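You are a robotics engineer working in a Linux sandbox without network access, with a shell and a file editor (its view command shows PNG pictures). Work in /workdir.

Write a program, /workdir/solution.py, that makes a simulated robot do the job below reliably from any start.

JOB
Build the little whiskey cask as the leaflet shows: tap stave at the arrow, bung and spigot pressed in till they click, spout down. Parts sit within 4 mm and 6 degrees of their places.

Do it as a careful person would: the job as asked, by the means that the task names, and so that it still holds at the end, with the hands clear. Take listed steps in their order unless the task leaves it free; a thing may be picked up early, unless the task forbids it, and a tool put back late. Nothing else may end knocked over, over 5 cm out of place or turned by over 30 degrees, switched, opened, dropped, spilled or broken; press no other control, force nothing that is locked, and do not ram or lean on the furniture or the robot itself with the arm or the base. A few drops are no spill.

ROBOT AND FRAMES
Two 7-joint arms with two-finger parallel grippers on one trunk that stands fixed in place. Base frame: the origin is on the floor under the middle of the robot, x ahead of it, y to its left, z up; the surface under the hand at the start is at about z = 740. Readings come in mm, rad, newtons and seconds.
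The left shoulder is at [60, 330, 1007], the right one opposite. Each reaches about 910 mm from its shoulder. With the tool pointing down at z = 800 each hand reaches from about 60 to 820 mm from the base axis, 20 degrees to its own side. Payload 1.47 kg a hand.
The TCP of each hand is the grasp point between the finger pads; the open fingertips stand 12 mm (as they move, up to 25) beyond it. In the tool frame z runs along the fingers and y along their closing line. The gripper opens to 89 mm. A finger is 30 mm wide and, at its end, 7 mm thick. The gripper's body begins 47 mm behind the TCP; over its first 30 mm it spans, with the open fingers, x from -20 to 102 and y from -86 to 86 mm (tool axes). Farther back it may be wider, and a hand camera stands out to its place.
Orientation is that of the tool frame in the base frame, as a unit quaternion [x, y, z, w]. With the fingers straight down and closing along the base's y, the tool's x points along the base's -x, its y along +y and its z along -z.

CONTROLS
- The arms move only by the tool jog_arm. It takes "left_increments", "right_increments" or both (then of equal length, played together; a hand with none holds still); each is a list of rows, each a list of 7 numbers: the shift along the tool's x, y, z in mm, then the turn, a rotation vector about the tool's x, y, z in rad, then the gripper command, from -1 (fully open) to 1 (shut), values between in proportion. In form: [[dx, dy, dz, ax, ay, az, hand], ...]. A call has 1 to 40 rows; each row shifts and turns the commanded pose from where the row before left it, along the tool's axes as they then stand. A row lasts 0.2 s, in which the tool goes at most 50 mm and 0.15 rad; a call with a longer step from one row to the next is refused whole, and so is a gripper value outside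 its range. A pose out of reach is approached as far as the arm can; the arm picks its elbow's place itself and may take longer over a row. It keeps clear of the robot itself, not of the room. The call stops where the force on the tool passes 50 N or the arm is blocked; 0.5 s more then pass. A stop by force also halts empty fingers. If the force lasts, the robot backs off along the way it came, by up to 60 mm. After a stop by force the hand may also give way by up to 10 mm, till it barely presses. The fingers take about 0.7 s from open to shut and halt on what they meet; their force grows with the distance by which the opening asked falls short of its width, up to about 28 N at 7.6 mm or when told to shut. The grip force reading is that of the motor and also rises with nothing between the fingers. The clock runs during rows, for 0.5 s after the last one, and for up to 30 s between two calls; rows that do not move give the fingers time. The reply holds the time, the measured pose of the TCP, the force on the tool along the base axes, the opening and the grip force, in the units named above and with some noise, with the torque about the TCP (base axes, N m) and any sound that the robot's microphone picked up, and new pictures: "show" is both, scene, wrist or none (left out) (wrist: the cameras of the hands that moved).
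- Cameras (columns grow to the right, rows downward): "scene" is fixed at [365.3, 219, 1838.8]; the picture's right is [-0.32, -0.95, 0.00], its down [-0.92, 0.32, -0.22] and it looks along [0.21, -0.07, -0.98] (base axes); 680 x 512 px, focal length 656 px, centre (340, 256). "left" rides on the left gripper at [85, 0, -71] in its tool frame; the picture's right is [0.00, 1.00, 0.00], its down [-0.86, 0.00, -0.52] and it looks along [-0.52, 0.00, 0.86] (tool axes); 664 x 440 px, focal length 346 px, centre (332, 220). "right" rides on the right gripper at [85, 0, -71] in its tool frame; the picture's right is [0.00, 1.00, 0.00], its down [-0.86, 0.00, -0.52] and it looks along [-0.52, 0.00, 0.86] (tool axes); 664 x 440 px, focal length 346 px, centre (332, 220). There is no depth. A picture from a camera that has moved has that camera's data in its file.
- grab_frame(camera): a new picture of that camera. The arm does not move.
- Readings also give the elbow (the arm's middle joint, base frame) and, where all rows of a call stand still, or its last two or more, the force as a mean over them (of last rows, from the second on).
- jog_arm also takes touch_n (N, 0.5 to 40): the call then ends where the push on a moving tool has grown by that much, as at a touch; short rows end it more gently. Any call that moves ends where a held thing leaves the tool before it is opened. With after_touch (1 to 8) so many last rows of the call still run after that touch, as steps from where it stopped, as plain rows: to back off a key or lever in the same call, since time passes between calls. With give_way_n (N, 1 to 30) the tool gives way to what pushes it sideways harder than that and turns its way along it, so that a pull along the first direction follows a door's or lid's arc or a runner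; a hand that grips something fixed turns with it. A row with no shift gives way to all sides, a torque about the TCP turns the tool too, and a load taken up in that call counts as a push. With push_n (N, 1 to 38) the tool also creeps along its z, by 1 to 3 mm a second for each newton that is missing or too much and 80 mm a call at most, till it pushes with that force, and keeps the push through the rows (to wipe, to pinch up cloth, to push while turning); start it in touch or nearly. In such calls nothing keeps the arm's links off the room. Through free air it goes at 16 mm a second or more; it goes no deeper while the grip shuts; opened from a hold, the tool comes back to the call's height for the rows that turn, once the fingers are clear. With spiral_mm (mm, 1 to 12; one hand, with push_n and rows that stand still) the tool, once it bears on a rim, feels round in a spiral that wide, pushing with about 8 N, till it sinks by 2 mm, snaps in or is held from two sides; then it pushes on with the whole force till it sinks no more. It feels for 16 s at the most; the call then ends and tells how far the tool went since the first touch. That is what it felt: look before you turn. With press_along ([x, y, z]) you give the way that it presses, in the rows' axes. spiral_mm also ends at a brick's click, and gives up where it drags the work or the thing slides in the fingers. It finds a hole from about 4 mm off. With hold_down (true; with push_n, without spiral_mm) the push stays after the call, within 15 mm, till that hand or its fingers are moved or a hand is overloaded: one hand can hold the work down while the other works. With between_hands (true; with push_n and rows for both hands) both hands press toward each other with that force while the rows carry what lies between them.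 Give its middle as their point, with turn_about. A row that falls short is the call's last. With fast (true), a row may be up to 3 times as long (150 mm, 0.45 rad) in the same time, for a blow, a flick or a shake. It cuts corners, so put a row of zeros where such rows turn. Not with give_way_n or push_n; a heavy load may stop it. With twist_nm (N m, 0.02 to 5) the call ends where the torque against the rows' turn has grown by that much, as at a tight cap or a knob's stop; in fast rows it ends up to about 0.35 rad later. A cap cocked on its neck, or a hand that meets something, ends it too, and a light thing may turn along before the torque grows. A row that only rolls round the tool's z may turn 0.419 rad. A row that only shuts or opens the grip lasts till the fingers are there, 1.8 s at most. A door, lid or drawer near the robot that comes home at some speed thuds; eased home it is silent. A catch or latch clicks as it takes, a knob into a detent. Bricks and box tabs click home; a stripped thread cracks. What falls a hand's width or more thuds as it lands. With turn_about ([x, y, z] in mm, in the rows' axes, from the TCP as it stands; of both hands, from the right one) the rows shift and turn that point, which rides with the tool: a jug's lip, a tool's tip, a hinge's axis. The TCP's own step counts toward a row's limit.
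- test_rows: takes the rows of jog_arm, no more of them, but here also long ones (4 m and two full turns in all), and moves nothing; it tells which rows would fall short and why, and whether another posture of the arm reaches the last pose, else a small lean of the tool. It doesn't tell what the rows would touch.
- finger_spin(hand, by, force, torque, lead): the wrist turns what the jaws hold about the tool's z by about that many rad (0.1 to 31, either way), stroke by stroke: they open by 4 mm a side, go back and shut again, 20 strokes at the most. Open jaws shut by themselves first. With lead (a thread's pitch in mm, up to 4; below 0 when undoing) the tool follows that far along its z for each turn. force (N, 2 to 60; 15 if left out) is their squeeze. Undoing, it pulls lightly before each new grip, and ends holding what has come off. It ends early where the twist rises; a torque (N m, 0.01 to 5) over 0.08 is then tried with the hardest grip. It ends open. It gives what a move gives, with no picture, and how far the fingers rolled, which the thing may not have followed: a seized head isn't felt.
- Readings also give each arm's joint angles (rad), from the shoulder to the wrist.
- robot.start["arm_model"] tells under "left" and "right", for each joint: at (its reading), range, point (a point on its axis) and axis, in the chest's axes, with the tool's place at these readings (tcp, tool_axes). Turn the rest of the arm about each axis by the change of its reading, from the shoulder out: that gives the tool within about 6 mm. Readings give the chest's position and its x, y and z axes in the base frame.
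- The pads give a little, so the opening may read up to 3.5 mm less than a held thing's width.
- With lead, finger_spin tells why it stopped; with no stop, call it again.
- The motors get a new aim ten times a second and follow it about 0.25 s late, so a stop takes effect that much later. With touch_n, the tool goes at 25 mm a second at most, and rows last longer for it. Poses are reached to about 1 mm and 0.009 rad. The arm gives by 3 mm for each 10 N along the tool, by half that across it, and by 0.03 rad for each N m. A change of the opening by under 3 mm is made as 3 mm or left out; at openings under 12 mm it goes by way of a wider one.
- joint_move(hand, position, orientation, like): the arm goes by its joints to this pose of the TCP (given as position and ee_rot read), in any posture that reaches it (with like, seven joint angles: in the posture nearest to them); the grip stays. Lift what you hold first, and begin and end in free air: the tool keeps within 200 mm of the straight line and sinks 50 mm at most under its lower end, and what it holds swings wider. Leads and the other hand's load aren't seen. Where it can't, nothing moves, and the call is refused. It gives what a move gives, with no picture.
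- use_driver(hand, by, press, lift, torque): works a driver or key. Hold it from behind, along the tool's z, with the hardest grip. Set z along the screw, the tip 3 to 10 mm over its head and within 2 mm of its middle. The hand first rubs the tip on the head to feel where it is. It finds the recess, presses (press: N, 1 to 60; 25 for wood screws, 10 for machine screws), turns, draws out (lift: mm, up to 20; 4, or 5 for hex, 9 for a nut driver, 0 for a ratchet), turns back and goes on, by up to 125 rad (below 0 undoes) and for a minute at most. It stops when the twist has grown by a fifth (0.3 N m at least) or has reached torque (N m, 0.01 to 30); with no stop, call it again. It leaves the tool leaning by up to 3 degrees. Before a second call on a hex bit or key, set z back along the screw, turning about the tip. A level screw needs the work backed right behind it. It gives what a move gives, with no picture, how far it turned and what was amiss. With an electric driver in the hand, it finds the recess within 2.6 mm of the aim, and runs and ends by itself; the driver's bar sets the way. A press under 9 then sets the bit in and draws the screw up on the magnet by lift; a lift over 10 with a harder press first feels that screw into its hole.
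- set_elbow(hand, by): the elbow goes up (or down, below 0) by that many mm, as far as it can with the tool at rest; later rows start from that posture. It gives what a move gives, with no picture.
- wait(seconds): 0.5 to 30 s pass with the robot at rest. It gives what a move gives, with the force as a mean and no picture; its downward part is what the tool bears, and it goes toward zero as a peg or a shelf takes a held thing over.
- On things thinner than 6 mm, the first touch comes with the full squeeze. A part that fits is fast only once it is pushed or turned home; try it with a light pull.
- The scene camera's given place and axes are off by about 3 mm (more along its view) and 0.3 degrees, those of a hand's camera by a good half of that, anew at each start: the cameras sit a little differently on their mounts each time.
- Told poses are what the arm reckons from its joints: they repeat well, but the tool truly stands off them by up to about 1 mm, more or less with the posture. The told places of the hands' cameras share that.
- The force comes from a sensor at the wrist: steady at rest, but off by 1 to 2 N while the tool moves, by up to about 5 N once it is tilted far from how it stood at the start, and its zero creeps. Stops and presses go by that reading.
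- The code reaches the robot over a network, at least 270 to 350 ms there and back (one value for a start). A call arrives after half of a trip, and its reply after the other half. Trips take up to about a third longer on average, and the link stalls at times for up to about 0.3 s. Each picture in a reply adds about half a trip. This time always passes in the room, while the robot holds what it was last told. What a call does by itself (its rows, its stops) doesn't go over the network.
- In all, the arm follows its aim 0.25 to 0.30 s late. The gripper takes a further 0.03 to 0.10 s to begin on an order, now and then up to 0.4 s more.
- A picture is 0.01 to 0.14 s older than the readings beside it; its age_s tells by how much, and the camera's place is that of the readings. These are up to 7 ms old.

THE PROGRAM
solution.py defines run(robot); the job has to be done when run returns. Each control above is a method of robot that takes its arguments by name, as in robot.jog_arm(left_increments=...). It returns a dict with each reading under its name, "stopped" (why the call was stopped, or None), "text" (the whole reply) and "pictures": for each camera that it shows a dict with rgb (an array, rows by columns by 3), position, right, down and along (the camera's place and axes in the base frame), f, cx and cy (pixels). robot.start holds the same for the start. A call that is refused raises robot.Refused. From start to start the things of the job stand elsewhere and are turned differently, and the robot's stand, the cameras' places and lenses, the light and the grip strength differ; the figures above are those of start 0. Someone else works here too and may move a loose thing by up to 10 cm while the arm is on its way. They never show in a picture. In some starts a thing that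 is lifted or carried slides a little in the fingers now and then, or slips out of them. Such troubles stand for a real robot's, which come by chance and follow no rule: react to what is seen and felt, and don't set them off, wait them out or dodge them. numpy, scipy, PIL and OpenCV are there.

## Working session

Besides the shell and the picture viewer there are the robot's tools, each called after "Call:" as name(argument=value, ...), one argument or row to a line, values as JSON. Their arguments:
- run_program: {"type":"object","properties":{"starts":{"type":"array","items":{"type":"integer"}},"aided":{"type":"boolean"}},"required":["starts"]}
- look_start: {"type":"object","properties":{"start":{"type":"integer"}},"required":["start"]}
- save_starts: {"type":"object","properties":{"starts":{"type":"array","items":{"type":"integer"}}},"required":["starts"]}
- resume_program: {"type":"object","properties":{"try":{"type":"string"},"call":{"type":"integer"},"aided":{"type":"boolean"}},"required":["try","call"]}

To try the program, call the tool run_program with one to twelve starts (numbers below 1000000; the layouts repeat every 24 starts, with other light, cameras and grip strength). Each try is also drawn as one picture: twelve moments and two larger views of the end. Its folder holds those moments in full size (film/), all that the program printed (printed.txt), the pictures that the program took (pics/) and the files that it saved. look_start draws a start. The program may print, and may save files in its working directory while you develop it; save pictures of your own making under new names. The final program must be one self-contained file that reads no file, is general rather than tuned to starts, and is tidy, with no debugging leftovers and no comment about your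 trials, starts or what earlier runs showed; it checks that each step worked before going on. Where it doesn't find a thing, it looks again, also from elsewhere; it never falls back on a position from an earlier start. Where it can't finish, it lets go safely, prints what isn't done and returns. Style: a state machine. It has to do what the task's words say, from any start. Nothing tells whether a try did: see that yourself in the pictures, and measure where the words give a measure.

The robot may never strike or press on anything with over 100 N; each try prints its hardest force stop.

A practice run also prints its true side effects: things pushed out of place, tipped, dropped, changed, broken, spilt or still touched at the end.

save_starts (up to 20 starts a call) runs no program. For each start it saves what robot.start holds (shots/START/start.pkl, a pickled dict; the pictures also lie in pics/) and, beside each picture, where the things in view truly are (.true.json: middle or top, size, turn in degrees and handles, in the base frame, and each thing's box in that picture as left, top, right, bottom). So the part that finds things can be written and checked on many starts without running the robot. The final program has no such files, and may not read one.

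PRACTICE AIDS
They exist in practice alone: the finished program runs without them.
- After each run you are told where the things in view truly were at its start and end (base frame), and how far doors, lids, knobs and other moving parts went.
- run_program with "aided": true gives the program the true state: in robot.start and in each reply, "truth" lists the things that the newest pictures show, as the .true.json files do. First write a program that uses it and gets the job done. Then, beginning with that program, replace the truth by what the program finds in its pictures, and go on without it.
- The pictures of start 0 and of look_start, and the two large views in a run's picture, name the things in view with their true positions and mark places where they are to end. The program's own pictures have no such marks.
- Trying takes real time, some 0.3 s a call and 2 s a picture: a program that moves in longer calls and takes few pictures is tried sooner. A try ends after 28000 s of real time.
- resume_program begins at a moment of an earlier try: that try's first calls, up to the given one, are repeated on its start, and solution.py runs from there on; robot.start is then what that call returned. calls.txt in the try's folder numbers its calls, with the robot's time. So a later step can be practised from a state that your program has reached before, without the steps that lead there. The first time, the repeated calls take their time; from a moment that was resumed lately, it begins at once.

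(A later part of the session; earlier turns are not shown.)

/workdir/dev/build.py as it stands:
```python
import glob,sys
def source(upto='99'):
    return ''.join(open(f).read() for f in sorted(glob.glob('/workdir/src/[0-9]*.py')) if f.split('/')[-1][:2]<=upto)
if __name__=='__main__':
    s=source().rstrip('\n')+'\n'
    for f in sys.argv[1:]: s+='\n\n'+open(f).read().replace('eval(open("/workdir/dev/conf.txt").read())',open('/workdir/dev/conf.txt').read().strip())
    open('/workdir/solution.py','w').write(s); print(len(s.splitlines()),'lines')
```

```bash
cd /workdir; cat src/70_bench.py; cat dev/conf.txt; cat dev/debug.py
```

```text
# ---------------------------------------------------------------- what is known of the bench

# Camera places and the points that they look at, to see all of the bench from two sides at least.
SURVEY = {"right": [((400, -250), (440, -210)), ((580, -280), (600, -230)), ((720, -200), (770, -180)),
                    ((620, -40), (660, -60)), ((430, -50), (460, -80))],
          "left": [((390, 170), (440, 190)), ((570, 130), (590, 170)), ((740, 180), (770, 200)),
                   ((770, 450), (800, 430)), ((570, 490), (590, 430)), ((390, 460), (450, 410))]}
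BENCH_LOW, BENCH_HIGH = np.array([240, -460, TABLE]), np.array([1020, 680, TABLE])
PARTS = {"head": 1, "iron hoop": 1, "copper hoop": 1, "brass hoop": 1, "spigot": 1, "bung": 1, "oak stave": 8}

# The leaflet's steps, and each part's place in the stand's frame.
STEPS = ["tap stave"] + ["oak stave"] * 7 + ["iron hoop", "copper hoop", "brass hoop", "head", "bung", "spigot"]
IRON_STEP, HEAD_STEP, BUNG_STEP, SPIGOT_STEP = 8, 11, 12, 13
PLACES = [turn(2, (k - 2) * np.pi / 4) @ pose((0, APOTHEM + 9.1, GROOVE_FLOOR + 62.5)) for k in range(8)]
PLACES += [pose((GROOVE_FLOOR + height) * Z) for height in (69.3, 89.8, 111, 117, 145.3)] + [pose((62.6, 0, 67.2), HALF_TURN)]
STAVE_TOPS, HEAD_TOP = GROOVE_FLOOR + 125, 28.3
CASK = Shape(*(apply(place, stave_rings()) for place in PLACES[:8]))
NEARBY = (1, 1, 1, 0.015, 0.015, 0.015)
GLARE = 0.55  # the share of a known thing's colour that glare may wash out


def sheet(rings, spacing=12.0):
    return surface_points(Shape(rings, spacing=1e3).quads, spacing)


class Bench:
    """The things on the bench, and the looking that keeps that knowledge fresh."""

    def __init__(self, robot):
        reading = dict(robot.start)
        self.left, self.right = Arm(robot, "left", reading), Arm(robot, "right", reading)
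        self.left.other, self.right.other = self.right, self.left
        self.fixed = {}  # stand, rack, holder and leaflet by name
        self.loose = []
        self.built = {}  # the parts of the cask by their steps
        # Until the bench has been seen, all the room that things could take up is out of bounds.
        self.bounds = sheet([block((200, 1100), (-650, 750), [TABLE])[0], block((200, 1100), (-650, 750), [885])[0]])
        self.bounds = np.r_[self.bounds, sheet([block((780, 1100), (-650, 750), [TABLE])[0], block((930, 1100), (-650, 750), [1010])[0]])]
        self.side = 0.0  # how far to the right the job's things reach
        self.strays = np.zeros((0, 3))  # oak that no stave accounts for
        self.balks = []  # the middles of things at which taking hold went wrong
        self.troubles = 0  # since the last part went in

    @property
    def things(self):
        return [*self.fixed.values(), *self.loose, *self.built.values()]

    @property
    def stand(self):
        return self.fixed["stand"].pose

    @property
    def suspects(self):
        """While the tap stave isn't known, the staves that may be it."""
        known = any(thing.kind.name == "tap stave" for thing in self.things)
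        return [] if known else [stave for stave in self.all_of("stave") if not stave.plain]

    def place(self, step):
        return self.stand @ PLACES[step]

    def misplaced(self, step, thing):
        """How far a part is from a step's place, in mm and rad."""
        place = self.place(step)
        if thing.kind.round:
            place = pose(place[:3, 3], frame(place[:3, 2], thing.pose[:3, 0]))
        return np.array(apart(thing.pose, place))

    def all_of(self, name):
        return [thing for thing in self.loose if name in (thing.kind.name, thing.kind.family)]

    def room(self, arm, without=(), extra=(), alone=False, bounded=True):
        """What the arm has to keep clear of: things, bounds, the trunk and, unless alone, the other arm."""
        points, things = [self.bounds, self.strays] if bounded else [np.zeros((0, 3))], [*self.things, *extra]
        centres, radii = grid([-20], [0], np.arange(700, 1150, 80)), np.full(6, 150)
        if not alone:
            other = arm.other
            points.append(apply(other.tool, surface_points(box_quads(other.boxes()), 7)))
            things += [other.load] if other.held else []
            more = other.chain.balls(other.q)
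            centres, radii = np.r_[centres, more[0]], np.r_[radii, more[1] + 10]
        return Room([thing for thing in things if thing not in without], np.concatenate(points), (centres, radii))

    def screens(self, *shown):
        """The surfaces that may hide those things: all others, and what the hands hold."""
        return quads_of([thing for thing in self.things if thing not in shown] + [arm.load for arm in (self.left, self.right) if arm.held])

    # ------------------------------------------------------------ getting about

    def berth(self, arm):
        """A posture out of the other arm's way, high over the arm's own side of the bench; None if it is there, or there is none."""
        if abs(arm.tool[1, 3]) > 380 and arm.tool[2, 3] > 980:
            return None
        return arm.posture(self.room(arm), pose((420, 430 * np.sign(arm.chain.shoulder[1]), 1030), frame(0.3 * X - Z, X)), near=0)[0]

    def bring(self, arm, q):
        """To a posture; where no way is clear, the other arm goes aside first."""
        if not arm.travel(self.room(arm), q):
            berth = None if arm.other.busy else self.berth(arm.other)
            if berth is None or not arm.other.travel(self.room(arm.other), berth) or not arm.travel(self.room(arm), q):
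                raise Trouble(f"no clear way for the {arm.side} arm")

    def park(self, arm):
        berth = self.berth(arm)
        if berth is not None:
            self.bring(arm, berth)

    def go(self, arm, q, onward=()):
        """To a posture; the other arm makes way for that and for the onward tool poses, if it can."""
        postures = [q]
        for t in [step for a, b in zip([arm.chain.tool(q), *onward], onward) for step in line(a, b)]:
            postures += [posture for posture in [arm.chain.follow(postures[-1], t)] if posture is not None]
        if not arm.other.busy and arm.crowded(postures + list(np.linspace(arm.q, q, 6)[1:])):
            self.park(arm.other)
        self.bring(arm, q)

    def look(self, arm, target, eyes, without=()):
        """A view of the target from the handiest of the eyes, or None where there is none."""
        q = arm.viewpoint(self.room(arm), self.room(arm, without, alone=True, bounded=False), np.asarray(target, float), eyes)
        if q is None:
            return None
        self.bring(arm, q)
        if not arm.held and arm.width < WIDE - 4:
            arm.grip(WIDE)
        return arm.snap()

    def side_view(self, arm, thing, away_from=()):
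        """A close view of a thing from a side that differs from those of the given eyes."""
        eyes = []
        for angle, (rise, distance) in itertools.product(np.arange(8) * np.pi / 4, ((1.15, 215), (0.85, 230), (1.05, 290))):
            way = np.cos(rise) * heading(angle) + np.sin(rise) * Z
            likeness = max((way @ unit(eye - thing.middle) for eye in away_from), default=0)
            eyes.append((thing.middle + way * distance, 8 * max(0, likeness - 0.7) + (distance - 215) / 100))
        return self.look(arm, thing.middle, eyes, [thing])

    def close_views(self, arm, thing, views=()):
        """The views, and two more of the thing from other sides."""
        views = list(views)
        for _ in range(2):
            views += [v for v in [self.side_view(arm, thing, [v.eye for v in views])] if v]
        return views

    # ------------------------------------------------------------ surveying

    def sweep(self, arm, shift):
        self.park(arm.other)
        views = []
        for place, aim in SURVEY[arm.side]:
            eye = np.r_[np.add(place, shift), 1110]
            inward = unit((arm.chain.shoulder - eye) * (1, 1, 0))
            views.append(self.look(arm, np.r_[aim, TABLE], [(eye + inward * by, by / 30) for by in (0, 25, 50, 90)], self.things))
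        return [v for v in views if v]

    def search(self, name, views, most=1, least=0.5, height=135):
        """Only the hoops and the head are looked for as far right as the neighbouring kit."""
        low = BENCH_LOW if KINDS[name].family in ("hoop", "head") else np.maximum(BENCH_LOW, (0, -250, 0))
        return find(KINDS[name], views, low, BENCH_HIGH + height * Z, self.things, most, least)

    def forget_moved(self, views):
        """Drops from its lists what the views no longer show in its place."""
        if "stand" in self.fixed:
            stand = self.fixed["stand"]
            seen = refined(stand.kind, stand.pose, views, self.screens(stand))
            if seen.score < 0.3:
                seen = self.find_stand(views) or seen
            if seen.score > 0.2 and np.dot(apart(seen.pose, stand.pose), (1, 60)) > 2.5:
                self.move_stand(seen.pose)
        self.fixed = {name: thing for name, thing in self.fixed.items() if name == "stand" or self.recheck(thing, views)}
        self.loose = [thing for thing in self.loose if self.recheck(thing, views, 0.5)]
        for step in sorted(self.built, reverse=True):
            if step < BUNG_STEP and not self.recheck(self.built[step], views, 0.3):
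                del self.built[step]
            elif step >= IRON_STEP:
                break  # what went in before is held fast by this part

    def find_stand(self, views):
        """The stand, turned so that its x axis points to the arrow's yellow label; or None."""
        label = grid((72, 78, 84), (-13, 13), [11])
        for stand in find(KINDS["stand"], views, BENCH_LOW, BENCH_HIGH + 45 * Z, (), 2, 0.22):
            screens = quads_of(self.loose)
            shares = [colour_share(LABEL, apply(stand.pose @ quarter, label), views, screens) for quarter in QUARTERS]
            if np.argmax(shares) == 0 and shares[0] > 0.2:
                return stand
        return None

    def find_fixed(self, views):
        stand = None if "stand" in self.fixed else self.find_stand(views)
        self.fixed.update({"stand": stand} if stand else {})
        for name, height in (("rack", 10), ("holder", 8), ("leaflet", 135)):
            if name not in self.fixed:
                self.fixed.update({name: thing for thing in self.search(name, views, least=0.22, height=height)})

    def find_loose(self, views):
        """Looks for the parts that are neither built in nor known; gives the names of those still missing."""
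        missing, tall = [], 135 + 55 * bool(self.built)
        for name, count in PARTS.items():
            kind = KINDS[name]
            count -= sum(thing.kind is kind or thing.kind.family == kind.family == "stave" for thing in self.things)
            if count > 0:
                least, height = (0.5, tall) if kind.family == "stave" else (0.38, tall if self.built else 60)
                found = self.search(name, views, count, least, height)
                self.loose += found
                missing += [name] * (count - len(found))
        self.tell_tap_stave(views)
        hull = Hull(KINDS["oak stave"], views, BENCH_LOW, BENCH_HIGH + tall * Z, self.things) if "oak stave" in missing else None
        self.strays = np.zeros((0, 3)) if hull is None else hull.solid_points()
        return missing

    def find_built(self, views, missing):
        """Counts as built in what stands in its place; a stave is hard to find between its neighbours, so it is looked for right there."""
        for step in [step for step in range(len(STEPS)) if step not in self.built]:
            name, place = STEPS[step], self.place(step)
            near = [thing for thing in self.all_of(name) if norm((thing.pose - place)[:3, 3]) < 25]
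            found = list(near)
            if step < IRON_STEP and (near or step == self.due and name in missing):
                seated = refined(KINDS[name], place, views, self.screens(*near), NEARBY)
                found += [seated] if seated.score > max([0.42] + [thing.score - 0.08 for thing in near]) else []
            for thing in found:
                if (self.misplaced(step, thing) < (10 if step >= BUNG_STEP else 4, 0.1)).all():
                    self.built[step], self.loose = thing, [other for other in self.loose if other not in near]
                    self.strays = self.strays[norm(self.strays - thing.middle) > 70]

    def search_cask(self, names, views):
        """Looks closely all round the cask for parts that lie on, in or against it."""
        middle, views = self.stand[:3, 3] + 70 * Z, list(views)
        for arm, angles in ((self.right, (-2.7, -1.6, -0.7)), (self.left, (2.7, 1.6, 0.7))):
            self.park(arm.other)
            for angle in angles:
                eyes = [(middle + 270 * (np.cos(rise) * heading(angle + by) + np.sin(rise) * Z), rise + abs(by))
                        for rise in (0.75, 1.0, 1.2) for by in (0, 0.4 * np.sign(angle))]
                views += [v for v in [self.look(arm, middle, eyes, self.things)] if v]
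        for name in names:
            self.loose += find(KINDS[name], views, middle - (135, 135, 70), middle + (135, 135, 135), self.things, 1, 0.45, True)

    def search_strays(self, views):
        """Looks closely at the oak that no stave accounts for, and once more for the staves."""
        middle = self.strays[norm(self.strays - np.median(self.strays, 0)).argmin()]
        self.find_loose(views + self.close_views(self.left, Thing(KINDS["oak stave"], pose(middle))))

    def tell_tap_stave(self, views):
        """The tap stave is the one with brass where the boss would be."""
        shares = []
        for stave in self.suspects:
            points = apply(stave.pose @ BOSS, ring(8.8, 0.5, 10))
            facing = [v for v in views if unit(apply(inv(stave.pose @ BOSS), v.eye))[2] > 0.2]
            uv = [v.project(points[~v.hidden(points, self.screens(stave))]) for v in facing]
            seen = sum(sample(v.open, u).sum() for v, u in zip(facing, uv))
            brass = sum(sample(v.open - v.misfit(BOSS_BRASS), u).sum() for v, u in zip(facing, uv))
            stave.plain = seen > 8 and brass < 0.1 * seen
            shares.append((brass / (seen + 3), stave))
        share, likeliest = max(shares, key=lambda pair: pair[0], default=(0, None))
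        if share > 0.3:
            likeliest.kind = KINDS["tap stave"]
            for stave in self.all_of("oak stave"):
                stave.plain = True

    def search_tap_stave(self):
        """Looks from the front at the staves that may be the tap stave, till one is."""
        ways = np.concatenate([ring(np.cos(rise), np.sin(rise), 12) for rise in (0.6, 0.9, 1.2)])
        for stave in self.suspects:
            middle, front = (stave.pose @ BOSS)[:3, [3, 2]].T
            eyes = [(middle + 230 * way, 4 - 4 * way @ front) for way in ways if way @ front > 0.3 and stave in self.suspects]
            self.tell_tap_stave([v for v in [self.look(self.left, middle, eyes, [stave])] if v])
< truncated lines 263-276 >
...""Calibrates the hand's camera on the stand, seen with the hand turned three ways; gives the stand's pose."""
        self.park(arm.other)
        stand, room = self.fixed["stand"], self.room(arm)
        out = (stand.pose[:3, 3] - arm.chain.shoulder) * (1, 1, 0)
        middle = stand.pose[:3, 3] - unit(out) * max(0, norm(out) - 650)
        views = list(views)
        for angle in (-1.6, 0, 1.6):
            for height in (150, 190, 230):
                q, _ = arm.posture(room, pose(middle + height * Z, frame(-Z, heading(bearing(out) + angle))))
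                if q is not None and room.whole(arm.chain, q, WIDE, None) > 15:
                    self.bring(arm, q)
                    views.append(arm.snap())
                    break
        t, arm.mount, _ = calibrate(STAND, stand.pose, views, arm.mount, self.screens(stand), tool=inv(arm.camera))
        return t

    # ------------------------------------------------------------ keeping track

    def refit(self, thing, views, least=0.45):
        """Moves a thing to where the views show it, if they bear it out nearby; the last view has to agree."""
        screens = self.screens(thing)
        new = (settled if thing in self.loose else refined)(thing.kind, thing.pose, views, screens, tint=GLARE)
        if thing.kind.family == "stave" and apart(new.pose, thing.pose)[1] > 2:
            # The other way round, it has to fit as well as it did before, or else much better than it does as it was.
            kept = refined(thing.kind, thing.pose, views, screens, tint=GLARE)
            new = kept if kept.score > new.score - np.clip(thing.score - new.score, 0, 0.12) else new
        shown = views[-1].shown_edges(thing.kind.shape, new.pose, screens)
        agreed = views[-1].agreement(thing.kind.shape, new.pose, shown) + 5 > 0.7 * least * shown[1].sum()
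        if new.score > least and agreed:
            thing.pose, thing.score = new.pose, new.score
        return new.score > least and agreed

    def recheck(self, thing, views, least=0.22):
        """Whether the views leave a thing where it was; its pose follows what they show of a small shift."""
        screens, core = self.screens(thing), thing.core
        shown = sum(sample(v.open, v.project(core[~v.hidden(core, screens)])).sum() for v in views) / len(core)
        if shown < 0.9:
            return True
        new = refined(thing.kind, thing.pose, views, screens, np.minimum(NEARBY, thing.kind.slack).tolist(), tint=GLARE / 2)
        if new.score > max(0.45, 0.8 * thing.score) and thing not in self.built.values():
            thing.pose = new.pose
        return new.score > least

    def move_stand(self, t):
        motion = t @ inv(self.stand)
        for thing in (self.fixed["stand"], *self.built.values()):
            thing.pose = motion @ thing.pose

    def watch(self, arm, sure=False):
        """Has the arm's camera watch the stand from its own side, and follows the stand if that has shifted."""
        stand, sign, posted = self.fixed["stand"], np.sign(arm.chain.shoulder[1]), arm.post is not None
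        eyes = [(stand.pose[:3, 3] + heading(sign * angle) * out + 0.58 * out * Z, abs(angle - 1.95) + (out - 345) / 60)
                for angle in (1.95, 1.7, 2.2, 1.45) for out in (345, 420)]
        view = arm.snap() if posted else self.look(arm, stand.pose[:3, 3] + (-45, -20 * sign, 120), eyes, self.things)
        if view is None:
            raise Trouble(f"the {arm.side} camera has no place to watch from")
        screens = self.screens(stand)
        seen = refined(stand.kind, stand.pose, [view], screens)
        if seen.score < 0.2:
            raise Trouble("the stand isn't where it was")
        if np.dot(apart(seen.pose, stand.pose), (1, 60)) > (1.5 if posted else 4) and not sure:
            # One slanting view can't tell a shift for certain.
            views = self.close_views(arm, stand, [view])
            seen = max((refined(stand.kind, t, views, screens) for t in (stand.pose, seen.pose)), key=lambda thing: thing.score)
            if np.dot(apart(seen.pose, stand.pose), (1, 60)) > 1.5:
                self.move_stand(seen.pose)
            return self.watch(arm, True)
        if not posted:
            arm.post = calibrate(STAND, stand.pose, [view], arm.mount, screens, PINNED)[1]

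    def check_load(self, arm, views):
        """Measures how the held thing sits between the fingers."""
        arm.check_hold()
        kind, tool = arm.held.kind, arm.tool
        screens, pads = quads_of(self.things), pose(Z * (fingertip(arm.width) - 12))
        best = refined(kind, arm.load.pose, views, screens, IN_HAND, tool[:3, :3], GLARE)
        proof = 0 if self.troubles % 2 else min(0.57, best.score + 0.16)  # of a slip; less is asked once something went wrong
        for angle, slide in itertools.product((0, 0.1, -0.1, 0.22, -0.22, 0.4, -0.4), (0, 5, 11, 18)):
            if best.score < 0.62 and (angle or slide) and slide < kind.size / 5:
                t = shifted(tool @ pads @ turn(1, angle) @ inv(pads) @ arm.held.pose, -slide * Z)
                thing = refined(kind, t, views, screens, IN_HAND, tool[:3, :3], GLARE)
                best = thing if thing.score > max(best.score + 0.03, proof) else best
        if best.score < 0.28:
            raise Trouble(f"the {kind.name} can't be made out in the hand")
        arm.held = Thing(kind, inv(tool) @ best.pose, best.score)


dict()
# ---- development hooks (not part of the final program)
import os, pickle, sys, time, traceback
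np.set_printoptions(precision=2, suppress=True, linewidth=200)
LOG = open("log.txt", "w", buffering=1)
DBG = dict(calls=0, n=0, job=None, t0=time.time())
CONF = eval(open("/workdir/dev/conf.txt").read())
import builtins; _print = builtins.print
def log(*a): _print("[%d]" % DBG["calls"], *a, file=LOG)
def deg(step): return (np.array(step) * [1, 1, 1, 57.3, 57.3, 57.3]).round(1)
def overlay(tag, views, things):
    ims = []
    for v in views[-4:]:
        im = cv2.resize((255 * (v.rgb[..., ::-1] / 255.) ** .7).astype(np.uint8), None, fx=2, fy=2, interpolation=cv2.INTER_CUBIC)
        for n, th in enumerate(things):
            k, w = v.shown_edges(th.kind.shape, th.pose)
            for p in (v.project(apply(th.pose, th.kind.shape.points[k])) + .5) * 2 - .5:
                cv2.circle(im, tuple(np.round(p).astype(int).tolist()), 1, [(0, 255, 0), (255, 0, 255), (255, 255, 0)][n % 3], -1)
        u = np.clip(v.project(things[0].middle) * 2 - 280, 0, v.size * 2 - 560).astype(int)
        ims.append(im[u[1]:u[1] + 560, u[0]:u[0] + 560])
    name = "d%03d_%s.jpg" % (DBG["calls"], tag.replace(" ", "_"))
    cv2.imwrite(name, np.hstack(ims))
def wrap(cls, name):
    def deco(f):
        old = getattr(cls, name)
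        setattr(cls, name, lambda self, *a, **k: f(old, self, *a, **k))
    return deco
@wrap(View, "__init__")
def _(old, self, picture, *a, **k):
    old(self, picture, *a, **k); self.rgb = picture["rgb"]
@wrap(Arm, "snap")
def _(old, self):
    DBG["calls"] += 1; v = old(self); v.call = DBG["calls"]
    pickle.dump(dict(lens=(v.f, *(v.centre + 0.5)), told=v.told, pose=v.pose, tool=self.tool, width=self.width, screens=v.screens, side=self.side,
                     held=self.held and (self.held.kind.name, self.held.pose), png=cv2.imencode(".png", v.rgb)[1]), open("v%03d.pkl" % DBG["calls"], "wb"))
    return v
def terr(thing):
    T = [t for t in DBG.get("truth", []) if thing.kind.family in t["name"].split()]
    if not T: return ""
    t = min(T, key=lambda t: norm(thing.middle - t["centre"]))
    return "ERR %s" % (thing.middle - t["centre"]).round(1)
class Spy:
    def __init__(self, robot): self.r = robot
    def __getattr__(self, n): return getattr(self.r, n)
    def grab_frame(self, **k):
        r = self.r.grab_frame(**k)
        if "truth" in r: DBG["truth"] = r["truth"] + [t for t in DBG.get("new", []) if not any(u["name"] == t["name"] and norm(np.subtract(u["centre"], t["centre"])) < 15 for u in r["truth"])]; DBG["new"] = r["truth"]
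        return r
@wrap(Arm, "call")
def _(old, self, control, **k):
    r = old(self, control, **k)
    DBG["calls"] += 1
    extra = ["%s=%s" % (k, r[k]) for k in r if k.startswith(("heard", "the ", "stops so"))]
    log("  ", self.side[0], control[:4], len(k.get(self.side + "_increments", [])), "T" if "touch_n" in k else "", self.tool[:3, 3].round(1), "w", self.width, "F", self.force, "t", r["t"],
        *(["STOP", "touch" if "as much as was asked" in r["stopped"] else r["stopped"].split("): ")[-1][:60]] if r["stopped"] else []), *extra)
    return r
@wrap(Arm, "feel")
def _(old, self, *a, **k):
    left = old(self, *a, **k); log("feel left %.1f" % left); return left
@wrap(Bench, "refit")
def _(old, self, thing, views, *a, **k):
    before = thing.pose; ok = old(self, thing, views, *a, **k)
    log("refit", thing.kind.name, ok, "%.2f" % thing.score, thing.middle.round(1), "tilt %.1f" % np.degrees(thing.tilt), deg(offset(before, thing.pose)), terr(thing))
    if len(views) < 5: overlay("refit", views, [thing])
    return ok
@wrap(Bench, "check_load")
def _(old, self, arm, views):
    before = arm.held.pose
    try: old(self, arm, views)
    finally:
        log("load %.2f" % arm.held.score, deg(offset(before, arm.held.pose)), terr(arm.load)); overlay("load", views, [arm.load])
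@wrap(Bench, "set_up_camera")
def _(old, self, arm, views):
    t = old(self, arm, views); log("camera", arm.side, deg(offset(SAME, arm.mount) * [1, 1, 1, 10, 10, 10]), "told", deg(offset(CAMERA, arm.camera)), "stand", t[:3, 3], np.degrees(bearing(t[:3, 0]))); return t
@wrap(Bench, "find_loose")
def _(old, self, views):
    m = old(self, views); log("missing", m, "strays", len(self.strays))
    for t in self.things: log("  ", t.kind.name, "%.2f" % t.score, t.middle.round(), "tilt %.0f" % np.degrees(t.tilt))
    return m
@wrap(Bench, "recheck")
def _(old, self, thing, views, *a):
    before = thing.pose; ok = old(self, thing, views, *a)
    if not ok or np.dot(apart(before, thing.pose), (1, 60)) > 1.5:
        log("recheck", thing.kind.name, ok, thing.middle.round(), deg(offset(before, thing.pose)))
        if not ok: overlay("recheck", views, [thing])
    return ok
@wrap(Bench, "move_stand")
def _(old, self, t):
    log("stand moved", deg(offset(self.stand, t))); old(self, t)
@wrap(Job, "sighted")
def _(old, self, shape, t, views, *a, **k):
    m = old(self, shape, t, views, *a, **k); log("sighted", m is not SAME, deg(offset(t, m @ t))); return m
@wrap(Job, "confirm")
def _(old, self, step, thing, *a, **k):
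    ok = False
    try: r = old(self, step, thing, *a, **k); ok = True; return r
    finally: log("CONFIRM", step, "ok" if ok else "BAD", terr(Thing(thing.kind, self.place(step))), "stand", terr(self.fixed["stand"]))
def describe(job):
    a, th = job.action, job.thing
    s = "%s %s %s tilt %.0f cost %.1f " % (job.hand.side, th.kind.name, th.middle.round(), np.degrees(th.tilt), a.cost)
    if isinstance(a, Grasp): return s + "final %d width %.1f open %.1f at %s way %s down %.0f" % (a.final, a.width, a.opening, a.pose[:3, 3].round(1), a.pose[:3, 2], np.degrees(np.arccos(-a.poses[0][2, 2])))
    return s + "SLIDE %s %s" % ("push" if a.pushed else "drag", deg(offset(th.pose, a.goal)))
@wrap(Job, "take")
def _(old, self): log("TAKE", describe(self)); return old(self)
@wrap(Job, "slide")
def _(old, self): log("TAKE", describe(self)); return old(self)
@wrap(Job, "hold_cask")
def _(old, self, arm):
    if CONF.get("poke") and arm.other.held: return False
    ok = old(self, arm); log("hold", arm.side, ok); return ok
@wrap(Job, "poke")
def _(old, self, arm, q, tool, way):
    log("poke", arm.side, tool[:3, 3].round(), "along", tool[:3, 2], "way", way); return old(self, arm, q, tool, way)
@wrap(Job, "seek")
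def _(old, self, thing, views):
    log("PRINT seek", thing.kind.name); return old(self, thing, views)
def print(*a): log("PRINT", *a); _print(*a)
KEEP = ("bounds", "side", "strays", "surveys", "calibrated", "moves", "troubles", "home")
def dump(job, state):
    pack = lambda t: (t.kind.name, t.pose, t.score)
    d = {k: getattr(job, k) for k in KEEP}; d["bounds"] = None; d["hand"] = job.hand.side; d["final"] = getattr(job.action, "final", None); d["reading"] = {k: v for k, v in job.left.reading.items() if k not in ("pictures", "truth", "heard")}
    arms = {a.side: (a.camera, a.mount, a.post, a.aim, a.opening, a.held and pack(a.held), a.held_width) for a in (job.left, job.right)}
    pickle.dump((state, DBG["calls"], d, arms, [pack(t) for t in job.fixed.values()], [pack(t) for t in job.loose], {k: pack(t) for k, t in job.built.items()}), open("state%04d.pkl" % DBG["calls"], "wb"))
def restore(job, name):
    state, DBG["calls"], d, arms, fixed, loose, built = pickle.load(open(name, "rb"))
    un = lambda p: Thing(KINDS[p[0]], p[1], p[2])
    job.left.reading.update(d.pop("reading")); job.hand = getattr(job, d.pop("hand")); job.action = Grasp(SAME, 0, 0, d.pop("final"))
    if "home" not in d: d["home"] = {12: d.pop("bung_home"), 13: 13 in built}
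    job.__dict__.update(d); job.fixed = {p[0]: un(p) for p in fixed}; job.loose = [un(p) for p in loose]; job.built = {k: un(p) for k, p in built.items()}
    job.set_bounds()
    for a in (job.left, job.right):
        a.camera, a.mount, a.post, a.aim, a.opening, held, a.held_width = arms[a.side]; a.held = held and un(held)
    return state
def run(robot):
    start = robot.start
    if start["t"] < 0.1: CONF["resume"] = None
    if isinstance(CONF.get("resume"), list):
        files = ["/workdir/runs/%s/state%04d.pkl" % r for r in CONF["resume"]]
        CONF["resume"] = min(files, key=lambda f: abs(pickle.load(open(f, "rb"))[2]["reading"]["t"] - start["t"]))
        log("RESUME", CONF["resume"], start["t"])
    real = dict(start)
    if CONF.get("resume"):
        robot.start = start = {**pickle.load(open(CONF["resume"], "rb"))[2]["reading"], "pictures": {s: dict(position=np.zeros(3), along=Z, right=X) for s in ("left", "right")}}
    job, state = Job(Spy(robot)), "survey"
    if CONF.get("resume"): state = restore(job, CONF["resume"]); state = CONF.get("state", state)
    steps = 0
    try:
        if CONF.get("exp"):
            exec(open("/workdir/dev/exp.py").read(), globals()); state = exp(job, robot, real, state) or "done"
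        while state != "done" and steps < CONF.get("steps", 9999) and state != CONF.get("until") and len(job.built) < CONF.get("built", 99) and job.troubles < CONF.get("troubles", 99):
            if state not in ("approach", "take", "slide") and job.calibrated: dump(job, state)
            log("STATE", state, "built", len(job.built), "real %.0f" % (time.time() - DBG["t0"]))
            state = job.step(state); steps += 1
        dump(job, state)
    except Exception:
        log(traceback.format_exc()); _print(traceback.format_exc()[-500:])
    log("END", state, "built", len(job.built), "real %.0f" % (time.time() - DBG["t0"]))
    _print("END", state, "built", len(job.built), "calls", DBG["calls"])
```

```bash
cd /workdir; cat src/75_plan.py; cat tmp/dry.py
```

```text
# ---------------------------------------------------------------- deciding what to take, how, and where to put it

# How a thing may be set down to be taken anew: its turn about x, and what speaks against that.
# Stood aslant on its rim, a head lies down with its knob up, and a bung on its side.
STANCES = {"stave": [(0, 0), (np.pi / 2, 4), (-np.pi / 2, 4)], "bung": [(np.pi / 2, 2), (-np.pi / 2, 2), (2.0, 4), (-2.0, 4)],
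           "hoop": [(0, 3)], "head": [(0, 3), (1.3, 7), (-1.3, 7)], "spigot": [(np.pi / 2, 7), (-np.pi / 2, 7)]}
SPINS = [turn(2, k * np.pi / 6) for k in range(12)]
# Where the spigot can be set with its spout in a hole: in the holder's ring, or at either end of a socket of the rack.
SEATS = {"holder": [pose((0, -28, 29.6)) @ spin @ pose(19.4 * X) for spin in SPINS],
         "rack": [pose((x, y, 29)) @ spin @ pose(30.7 * X) for x, y in SOCKETS for spin in SPINS[3::6]]}
TIPPED = pose((8.4, 0, -13)) @ turn(1, 0.96)  # from such a seat in a socket, its shank sinks in


class Planner(Bench):
    """Plans on what is known of the bench, and moves nothing."""

    @property
    def due(self):
        """The leaflet's first step that is still to do, or None."""
        return next((step for step in range(len(STEPS)) if step not in self.built), None)

    def usual_arm(self, kind):
        return self.right if kind.family in ("hoop", "head") else self.left

    def ways_in(self, step, tool):
        """The ways into a step's place with the tool so on the part: a cost, and the part's poses from free air on."""
        place, family = self.place(step), KINDS[STEPS[step]].family
        if family == "stave":
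            # Leaning in on the way down, about its foot, it takes less of the arm's reach.
            low, foot = place @ pose((0, 7, 22)), pose(-62.5 * Z)
            return [(2 * lean, [low @ pose((0, 55 * lean, 128)) @ foot @ turn(0, lean) @ inv(foot), low, place]) for lean in (0, 0.14, 0.28)]
        if family == "spigot":
            return [(0, [place @ pose(start) for start in ((-45, 0, 25), (-24, 0, 0), (0, 0, 0))])]
        # The fingertips have to stay above the staves, or the head's knob.
        tips = apply(tool, grid((-15.6, 15.6), (-9, 9), [fingertip(10)]))[:, 2].min()
        floor = STAVE_TOPS - PLACES[step][2, 3] if family == "hoop" else 0
        end = shifted(place, max(0, floor + 1.5 - tips) * Z)
        return [(0, [shifted(end @ spin, 35 * Z), end @ spin]) for spin in SPINS]

    def free_spots(self, arm, thing):
        """Places on the bench near the arm that will need the thing, with their cost and the room round them."""
        points = thinned(np.concatenate([self.strays] + [other.dots for other in self.things if other is not thing]), 7)
        usual = self.usual_arm(thing.kind)
        home = np.array([410, np.sign(usual.chain.shoulder[1]) * (270 if arm is usual else 90)])
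        places = grid(np.arange(FRONTMOST, 620, 20), np.arange(-380, LEFTMOST, 20))
        gaps = np.minimum(cKDTree(points[:, :2]).query(places)[0], norm(places - self.stand[:2, 3]) - 90)
        tall = points[points[:, 2] > TABLE + 55, :2]
        wide = np.minimum(gaps, cKDTree(tall).query(places)[0] - 45) if len(tall) else gaps
        costs = norm(places - home) / 200 + 25 / np.clip(wide, 1, 90) + 1e3 * (wide < 36)
        spots = []
        for k in np.argsort(costs):
            if costs[k] < 3 and len(spots) < 6 and all(norm(places[k] - place) > 55 for place, _, _ in spots):
                spots.append((places[k], costs[k], gaps[k]))
        return spots

    def at_rest(self, kind, t):
        """How a thing comes to lie that is let go at a pose."""
        racked = "rack" in self.fixed and np.abs(apply(inv(self.fixed["rack"].pose), t[:3, 3])[:2]).max() < 110
        return Thing(kind, t @ TIPPED if kind.family == "spigot" and racked else t)

    def seats(self, spigot):
        """Some free seats from which the spigot can be taken to its place."""
        arm, seats = self.usual_arm(spigot.kind), []
        every = [base.pose @ seat for name, base in self.fixed.items() for seat in SEATS.get(name, [])]
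        for seat in sorted(every, key=lambda t: -min(arm.chain.slack(t @ turn(0, np.pi)), 120) - norm((t - self.stand)[:2, 3]) / 3):
            free = all(norm(other.dots - seat[:3, 3]).min() > 45 for other in self.loose if other is not spigot)
            if free and len(seats) < 5 and sum(apart(seat, other)[1] < 0.7 for other in seats) < 2:
                room = self.room(arm, [spigot], alone=True)
                seats += [seat] * bool(self.grasp_for(arm, self.at_rest(spigot.kind, seat), room, True, [], 7))
        return seats

    def ways_down(self, arm, thing):
        """The same for setting a thing down where it can be taken anew."""
        ways = [(2, [shifted(seat, 45 * Z), seat]) for seat in self.seats(thing)] if thing.kind.family == "spigot" else []
        for (place, cost, gap), (angle, extra) in itertools.product(self.free_spots(arm, thing), STANCES[thing.kind.family]):
            corners = apply(turn(0, angle), thing.kind.shape.corners)
            if gap > norm(corners[:, :2]).max() + 10 and not (angle and thing.laid):
                goals = [pose(np.r_[place, TABLE - corners[:, 2].min()]) @ spin @ turn(0, angle) for spin in SPINS]
                ways += [(cost + extra, [shifted(goal, 45 * Z), goal]) for goal in goals]
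        return ways

    def best_way(self, arm, room, tool, width, ways):
        """The cheapest of the ways that the arm can go with the tool so on its load: cost, first posture and poses."""
        best = np.inf, None, None
        for extra, poses in sorted(ways, key=lambda way: way[0]):
            tools = [t @ tool for t in poses] + [backed(poses[-1] @ tool, 50)]
            if extra + 0.3 < best[0] and tools[-1][2, 2] < -0.2 and arm.chain.slack(np.array(tools)).min() > 2:
                gap = min(room.body(t, width + 12, 14) for t in tools)
                if gap > 2 and room.fingers(tools[-2], width + 12, width, 1) > -1.5:
                    q, cost = arm.posture(room, tools[0], tools[1:], near=0.05)
                    best = min(best, (cost + extra + 4 / gap - 0.33, q, poses), key=lambda option: option[0])
        return best

    def at_hand(self, thing):
        """Whether setting the thing down anew could bring nothing."""
        arm = self.usual_arm(thing.kind)
        upright = thing.tilt < 0.06 and abs(thing.skin[:, 2].min() - TABLE) < 3
        return upright and norm((thing.middle - arm.chain.shoulder)[:2]) < 520 and norm((thing.middle - self.stand[:3, 3])[:2]) > 140

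    def grasp_for(self, arm, thing, room, due, down, ceiling):
        """The best grasp to put a thing in its place, if it is due, or else to set it down by one of those ways."""
        step, kind = self.due, thing.kind
        aside = -2.0 if kind.family == "stave" and (step - 1) % 8 in self.built and (step + 1) % 8 not in self.built else 0.0

        def finish(grasp):
            tool, cost = squared(kind, grasp.pose), np.inf
            if grasp.final and due:
                cost = self.best_way(arm, room, tool, grasp.width, self.ways_in(step, tool))[0]
            grasp.final = cost < np.inf
            return cost if grasp.final else self.best_way(arm, room, tool, grasp.width, down)[0]

        balked = 6.0 * sum(norm(thing.middle - middle) < 10 for middle in self.balks)
        best = best_grasp(arm, thing, [g for g in grasps_of(kind, aside) if down or g.final and due], room, finish, ceiling - balked)
        if best is not None:
            best.cost += balked
        return best

    def plan_any_grasp(self, arm, thing, due, ceiling=np.inf):
        return self.plan_grasp(arm, thing, due, ceiling)

    def plan_grasp(self, arm, thing, due, ceiling=FAIR):
        down = [] if self.at_hand(thing) else self.ways_down(arm, thing)
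        return self.grasp_for(arm, thing, self.room(arm, [thing], alone=True), due, down, ceiling)

    def plan_poke(self, arm, targets):
        """How best to push the shut fingertips on one of the targets (cost, point, direction).

        Gives the posture 30 mm short of it, the tool's pose at it, and the direction; or None.
        """
        room, options = self.room(arm, alone=not arm.other.busy), []
        for (extra, point, way), lean, spin, roll in itertools.product(targets, rad([0, 14, 28, 42, 56, 72, 86]), SPINS, SPINS[::3]):
            r = frame(way, Z + 0.01 * X) @ (spin @ turn(1, lean) @ roll)[:3, :3]
            tool = pose(point, r) @ pose(-np.sign((way @ r).round(2)) * (14.6, 6, fingertip(0)))
            start = shifted(tool, -30 * way)
            if (lean or spin is SPINS[0] or spin is SPINS[1]) and r[2, 2] < -0.3 and arm.chain.slack(start) > 0:
                gap = min(room.body(t, 0) for t in (tool, start))
                if gap > 6 and room.fingers(shifted(tool, -7 * way), 0) > 3:
                    q, cost = arm.posture(room, start, [shifted(tool, 15 * way)], near=0.05)
                    options += [] if q is None else [(cost + extra + 3 * lean + 20 / gap + arm.shuns(tool), q, tool, way)]
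        for _, q, tool, way in sorted(options, key=lambda option: option[0])[:12]:
            if not arm.other.busy or arm.route(room, q) is not None:
                return q, tool, way
        return None

    def plan_hold(self, arm):
        """A poke that holds the cask down by its bung or head, or else stands behind it as a stop."""
        targets = [(0, apply(self.built[BUNG_STEP].pose, 15 * Z), -Z)]
        targets += [(1.5, point, -Z) for point in apply(self.place(HEAD_STEP), ring(40, 14, 8))]
        return self.plan_poke(arm, targets + [(5, apply(self.place(IRON_STEP), (-60.5, 0, 6)), self.stand[:3, 0])])

    def plan_any_slide(self, arm, thing, due, rival=None):
        return self.plan_slide(arm, thing, due, rival, -np.inf)

    def plan_slide(self, arm, thing, due, rival=None, gain=25.0):
        """The best slide toward where the thing can be taken, unless another thing has one already."""
        def grasp_after(moved):
            kept, thing.pose = thing.pose, moved.pose
            grasp = self.plan_grasp(arm, thing, due)
            thing.pose = kept
            return grasp

        lying = abs(thing.pose[2, 2]) < 0.4 if thing.kind.family == "stave" else thing.tilt < 0.3
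        if not (lying or thing.kind.size < 100) or rival is not None:
            return None
        return best_slide(arm, thing, grasps_of(thing.kind), self.room(arm, [thing], alone=True), grasp_after, gain)

    def hemmed_in(self):
        """The loose things that could no longer be taken once the cask stands."""
        cask = [Thing(KINDS[STEPS[step]], self.place(step)) for step in range(8)]
        return [thing for thing in self.loose if thing.kind.name != "tap stave" and thing.kind.family != "spigot"
                and norm((thing.middle - self.stand[:3, 3])[:2]) < 230
                and not any(best_grasp(arm, thing, grasps_of(thing.kind), self.room(arm, [thing], cask, alone=True), lambda grasp: 0, 9)
                            for arm in (self.usual_arm(thing.kind), self.usual_arm(thing.kind).other))]

    def candidates(self):
        """Rounds of (planner, thing, whether it is due) to try in turn, till one of a round has a plan."""
        wanted, staves = self.all_of(STEPS[self.due]) or self.suspects, self.all_of("stave")
        leaning = [stave for stave in staves if not propped_by(stave, self.fixed.values())
                   and propped_by(stave, [t for t in self.things if t is not stave])]
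        leaners = {stave: [other for other in leaning if other is not stave and norm(other.middle - stave.middle) < 130
                           and not propped_by(other, [t for t in self.things if t not in (stave, other)])] for stave in staves}
        free = [thing for thing in wanted if not leaners.get(thing)]
        upon = [other for thing in wanted for other in leaners.get(thing, []) if other not in wanted]
        near = [other for other in self.loose if other not in wanted and any(norm(other.middle - t.middle) < 150 for t in wanted)]
        rounds = [(self.plan_grasp, self.hemmed_in() if not self.built else []), (self.plan_grasp, free), (self.plan_grasp, upon),
                  (self.plan_grasp, [thing for thing in wanted if thing not in free]), (self.plan_slide, wanted),
                  (self.plan_grasp, near), (self.plan_any_grasp, wanted), (self.plan_slide, near), (self.plan_any_grasp, near),
                  (self.plan_any_slide, wanted)]
        return [[(planner, thing, thing.kind.name == STEPS[self.due]) for thing in things] for planner, things in rounds]

    def next_move(self):
        """The arm, the thing, its planner and the plan for what comes next; or None."""
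        for options in self.candidates():
            for usual in (True, False):
                best = None
                for planner, thing, due in sorted(options, key=lambda option: option[1].tilt):
                    arm = self.usual_arm(thing.kind) if usual else self.usual_arm(thing.kind).other
                    plan = functools.partial(planner, arm, thing, due)
                    action = plan(best[3].cost) if best else plan()
                    best = (arm, thing, plan, action) if action else best
                if best:
                    return best
        return None


"""kinematic dry run of the state machine with perfect perception"""
from lib import *
import _all, os, traceback
class Fake:
    Refused=ValueError
    def __init__(s):
        s.start=pickle.load(open('/workdir/shots/0/start.pkl','rb')); s.n=0
    def out(s,a,stopped=None): s.n+=1; return dict(text='',stopped=stopped)
    def jog_arm(s,**k):
        a=s.job.left if 'left_increments' in k else s.job.right;t=a.aim;q=a.q
        for r in k[a.side+'_increments']:
            assert norm(np.array(r[:3]))<=50 and norm(np.array(r[3:6]))<=0.15
            b=t@pose(r[:3],Rotation.from_rotvec(r[3:6]).as_matrix())
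            for u in line(t,b,15):
                q2=a.chain.follow(q,u)
                if q2 is None: put(a,q);return s.out(a,'unreachable')
                q=q2
            t=b;w=(1-r[6])*WIDE/2
        put(a,q,t);a.reading[a.side+'_width']=w if w>1 else (a.held_width if a.held else getattr(s.job.action,'width',0) if s.state=='take' else 0)
        if s.state in('push_home',os.environ.get('SH','set_spigot')) and len(k[a.side+'_increments'])==1 and abs(norm(np.array(k[a.side+'_increments'][0][:3]))-2)<1e-3: return dict(heard='snap',stopped=None)
        if s.state=='slide' and s.job.action.pushed: return s.out(a)
        if 'touch_n' in k and w<1 and not a.held: a.reading[a.side+'_position']=t[:3,3]-9*unit(t[:3,:3]@np.array(r[:3]));return s.out(a,'touch')
        if 'touch_n' in k and s.state=='slide': a.reading[a.side+'_position']=t[:3,3]+7*Z;return s.out(a,'touch')
        if 'push_n' in k and s.state=='set_bung': return dict(heard='snap',stopped=None)
        return s.out(a)
    def joint_move(s,hand,position,orientation,like):
        a=getattr(s.job,hand);put(a,np.array(like));return s.out(a)
def put(a,q,t=None):
    t=a.chain.tool(q) if t is None else t;a.reading.update({a.side+'_joint angles':q,a.side+'_position':t[:3,3],a.side+'_ee_rot':Rotation.from_matrix(t[:3,:3]).as_quat()})
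class V: 
    def __init__(s,a): s.eye=(a.tool@CAMERA)[:3,3]
Arm.snap=lambda s:V(s)
def refit(s,th,*a,**k):
    if s.left.robot.state=='slide' or s.left.robot.state=='set_down':
        drop=-s.room(s.left,[th],alone=True,bounded=False).buried(th.skin).max();th.pose=shifted(th.pose,-max(drop,0)*Z)
    if s.left.robot.state in('set_bung','push_home','set_spigot'):
        k=[k for k,t in s.built.items() if t is th]
        if k: th.pose=s.place(k[0])
    return True
if not os.environ.get('SEE'):
    Bench.refit=refit;Bench.recheck=lambda *a,**k:True;Bench.check_load=lambda *a:None;Job.sighted=lambda *a,**k:SAME
    _all.refined=lambda kind,t,*a,**k:Thing(kind,t,1.0);_all.calibrate=lambda *a,**k:(None,SAME)
SPIGOT_SEAT=pose((6.7,24.8,34.6))
def make(lay):
    r=Fake();j=Job(r);r.job=j;r.state=None
    f=sorted(glob.glob('/workdir/tmp/dump/%d.pkl'%lay))
    if f:
        state,_,d,arms,fixed,loose,built=pickle.load(open(f[0],'rb'));un=lambda p:Thing(KINDS[p[0]],p[1],p[2])
        j.fixed={p[0]:un(p) for p in fixed};j.loose=[un(p) for p in loose];j.strays=d['strays']
    else:
        mount,K=pickle.load(open('k%d.pkl'%lay,'rb'))
        for n,t in K:
            if n in('stand','rack','holder'): j.fixed[n]=Thing(KINDS[n],t)
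            elif n=='bung':
                if abs(t[2,2])<.95: t=pose(t[:3,3],frame(t[:3,2],np.cross(Z,t[:3,2])))
                j.loose.append(Thing(KINDS[n],t))
        s=tr(lay,'brass spigot')[0];sp=pose(np.r_[s['centre'][:2],774.6],about(2,rad(s['yaw']+90)))@pose((4.8,0,0))
        j.loose.append(Thing(KINDS['spigot'],sp));j.fixed['holder']=Thing(KINDS['holder'],sp@inv(SPIGOT_SEAT))
        j.fixed['leaflet']=Thing(KINDS['leaflet'],pickle.load(open('lf%d.pkl'%lay,'rb')))
        for n,tn in(('head','cask head'),('iron hoop',)*2,('copper hoop',)*2,('brass hoop',)*2): j.loose.append(Thing(KINDS[n],pose(np.r_[tr(lay,tn)[0]['centre'][:2],740])))
        T=tr(lay,'oak stave')+tr(lay,'tap stave');F=pickle.load(open('s%d.pkl'%lay,'rb'))
        for x in T:
            f=min(F,key=lambda f:norm(f[:3,3]-x['centre']))
            if norm(f[:3,3]-x['centre'])<5: j.loose.append(Thing(KINDS[x['name']],f))
    j.set_bounds();j.calibrated=True
    for a in(j.left,j.right):
        put(a,a.chain.postures(pose((420,430*np.sign(a.chain.shoulder[1]),1030),frame(.3*X-Z,X)))[0][0]);a.aim=a.tool
    return j
def skip(j,upto):
    for k in range(upto):
        if k not in j.built:
            j.built[k]=Thing(KINDS[STEPS[k]],j.place(k))
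            if k in j.home: j.home[k]=True
            for t in j.all_of(STEPS[k])[:1]: j.loose.remove(t)
def dry(lay,first=0,last=14):
    j=make(lay);skip(j,first);s='%2d'%lay;t0=time.time();state='choose';bad=0
    while state not in('done','inspect') and (len(j.built)<last or state=='push_home'):
        j.left.robot.state=state
        if state=='choose' and not j.all_of(STEPS[j.due]): skip(j,j.due+1);s+=' -';state=j.onward();continue
        if state in('take','slide'):
            a=j.action;s+=' %s%s%s%.1f'%('R' if j.hand is j.right else '',j.thing.kind.family[:2] if j.thing.kind.family!='stave' else '',('P' if a.pushed else 'D') if state=='slide' else '!' if a.final else '~',a.cost)
        if state=='push_home': s+=' push'
        try: state=getattr(j,state)()
        except Trouble as e:
            s+=' [%s: %s %s]'%(state,e,[(t.middle.round().tolist(),round(np.degrees(t.tilt))) for t in j.all_of(STEPS[j.due or 0])] if state=='choose' else '');bad+=1
            pickle.dump((j.fixed and [(t.kind.name,t.pose) for t in j.things]),open('stuck%d.pkl'%lay,'wb'))
            for a in(j.left,j.right): a.held=None;a.trail=[];put(a,a.chain.postures(pose((420,430*np.sign(a.chain.shoulder[1]),1030),frame(.3*X-Z,X)))[0][0]);a.aim=a.tool;a.post=None
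            if state=='push_home': j.home[j.unpressed[0]]=True
            else: skip(j,j.due+1)
            state=j.onward()
        except Exception: print(traceback.format_exc()[-900:]);break
        if state=='give_up': s+=' GIVE UP';break
    print(s,'%.0fs %d calls'%(time.time()-t0,j.left.robot.n),flush=True);return j
if __name__=='__main__':
    for lay in map(int,sys.argv[3:]): dry(lay,int(sys.argv[1]),int(sys.argv[2]))
```

```bash
cd /workdir; python3 dev/build.py dev/debug.py; sed -n 263,277p src/70_bench.py; grep -n "def viewpoint" -A22 src/50_move.py; cat tmp/lib.py; cat dev/exp.py | head -30
```

```text
2948 lines

    def set_bounds(self):
        """The wall behind the leaflet, the leaflet's props, and the neighbouring kit to the right of the parts."""
        leaflet = self.fixed["leaflet"].pose
        foot, wall = leaflet[0, 3] - 100, leaflet[0, 3] + 105
        side = self.side = min(self.side, *(thing.dots[:, 1].min() - 32 for thing in self.things))
        self.bounds = np.concatenate([
            apply(leaflet, sheet([block((-94, 96), (-210, 210), [0])[0], block((55, 60), (-210, 210), [260])[0]], 7)),
            grid([wall], np.arange(-650, 750, 12), np.arange(TABLE, 1350, 12)),
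            sheet(block((500, wall), (side - 350, side), (TABLE, 862))),
            sheet([block((foot, wall), (side - 450, side - 60), [TABLE])[0], block((foot + 150, wall), (side - 450, side - 60), [1005])[0]])])

    def set_up_camera(self, arm, views):
        """Calibrates the hand's camera on the stand, seen with the hand turned three ways; gives the stand's pose."""
        self.park(arm.other)
286:    def viewpoint(self, room, hiders, target, eyes):
287-        """The handiest clear posture that has the camera look at the target from one of the eyes (place, cost)."""
288-        best, least = None, np.inf
289-        for eye, extra in sorted(eyes, key=lambda option: option[1]):
290-            if extra < least and hiders.sight(eye, target):
291-                for roll in np.arange(12) * np.pi / 6:
292-                    t = pose(eye, frame(target - eye, np.cross(Z, target - eye) + 1e-3 * Y) @ about(2, roll)) @ inv(CAMERA)
293-                    q, cost = self.posture(room, t, near=0.5)
294-                    if cost + extra < least and room.whole(self.chain, q, self.opening, self.held) > 15:
295-                        best, least = q, cost + extra
296-        return best
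297-
298-
import sys,time,pickle,glob
sys.path.insert(0,'/workdir/dev')
import build
open('/workdir/tmp/_all.py','w').write(build.source())
from _all import *
from data import *
np.set_printoptions(precision=2,suppress=True,linewidth=170)
def draw(v,rgb,items,sc=2,gam=0.7,crop=None,screens=None):
    im=cv2.resize((255*(rgb[...,::-1]/255.)**gam).astype(np.uint8),None,fx=sc,fy=sc,interpolation=cv2.INTER_CUBIC);U=[]
    cols=[(0,255,0),(255,0,255),(255,255,0),(0,0,255),(255,0,0),(0,255,255),(255,255,255),(128,255,128)]
    for n,(shape,t) in enumerate(items):
        k,w=v.shown_edges(shape,t,screens);P=apply(t,shape.points[k]);T=shape.tangents[k]@t[:3,:3].T*0.8
        a=(v.project(P-T)+.5)*sc-.5;b=(v.project(P+T)+.5)*sc-.5;U.append(a)
        for p,q in zip(a,b): cv2.line(im,tuple(np.round(p*8).astype(int).tolist()),tuple(np.round(q*8).astype(int).tolist()),cols[n%8],1,cv2.LINE_AA,3)
    if crop is not None and len(np.concatenate(U)):
        U=np.concatenate(U);lo=np.maximum(U.min(0)-crop,0).astype(int);hi=(U.max(0)+crop).astype(int);im=im[lo[1]:hi[1],lo[0]:hi[0]]
    return im
def shape_fit(make,x0,obs,sig,its=6,slack=FREE):
    """obs: list of (views,t); fits shape parameters with a free pose for each"""
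    x=np.array(x0,float);T=[t for _,t in obs]
    for it in range(its):
        S=make(x);H=np.diag(1/np.square(sig));g=H@(np.array(x0)-x);sc=[]
        D=[]
        for j in range(len(x)):
            y=x.copy();y[j]+=1e-3;S2=make(y);D.append((S2.points-S.points)/1e-3 if S2.points.shape==S.points.shape else S.points*0)
        D=np.array(D)
        for i,(views,_) in enumerate(obs):
            T[i],s,_=fit(S,T[i],views,slack=slack,reaches=(4,3,2,1.5) if it==0 else (1.5,1));sc.append(s);A=[];B=[];W=[]
            for v in views:
                sh=v.shown_edges(S,T[i])
                if not len(sh[0]): continue
                J,m,w=v.pulls(S,T[i],sh,2 if it<its-2 else 1.2);A.append(np.c_[np.einsum('jnk,nk->nj',D[:,sh[0]]@T[i][:3,:3].T,J[:,:3]),J]);B.append(m);W.append(w/(1+(m/1.)**2))
            A,B,W=map(np.concatenate,(A,B,W));h=A.T*W@A;b=A.T*W@B;n=len(x);h[n:,n:]+=np.diag(1/np.square(slack))
            K=h[:n,n:]@np.linalg.inv(h[n:,n:]);H=H+h[:n,:n]-K@h[n:,:n];g=g+b[:n]-K@b[n:]
        x+=np.linalg.solve(H,g)
    print(x,'\n sd',np.sqrt(np.diag(np.linalg.inv(H))),'\n score',np.array(sc));return x,T
CAM=pose([85,0,-71],frame(np.array([-0.5175,0,0.8557]),Y))
def toolof(c): return pose(c['position'],frame(c['along'],np.array(c['right'],float)))@inv(CAM)
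FING=Shape(block((-17,17),(44,60),(-60,13)),block((-17,17),(-60,-44),(-60,13)))
def load(f): return list(pickle.load(open('/workdir/runs/'+f+'.pkl','rb'))['pictures'].values())[0]
def mk(c,mount=np.eye(4)): 
    v=View(c,mount,screens=[FING.placed(toolof(c))]);v.rgb=c['rgb'];return v
def tr(lay,name): return [t for t in truth(lay) if t['name']==name]
def exp(job, robot, real, state):
    log("cwd", os.getcwd())
    if int(job.left.tool[0, 3]) % 2:
        log("NO HOLD"); Job.hold_cask = lambda self, arm: None
    return state
```

```bash
cd /workdir/tmp; (timeout 400 python3 dry.py 0 14 5 &  timeout 400 python3 dry.py 0 14 8; wait) 2>&1 | tail -8
```

```text
 8 !1.7 !1.6 !1.9 ~4.4 !2.1 ~5.3 !2.0 ~6.2 !2.2 ~8.2 ~4.3 !2.0 ~8.9 ~4.8 !1.7 Rho!1.4 Rho!1.5 Rho!1.3 Rhe!2.2 Rbu!4.7 push sp~4.0 sp!2.5 124s 421 calls
 5 !1.7 ~3.9 !1.9 ~4.8 !2.0 ~4.5 !1.6 ~5.3 !1.5 ~6.7 !1.7 ~9.7 ~4.4 !1.8 - Rho!1.4 Rho!1.5 Rho!1.4 Rhe!2.1 bu~8.2 bu!4.3 push sp~4.4 sp!2.6 push 142s 421 calls
```

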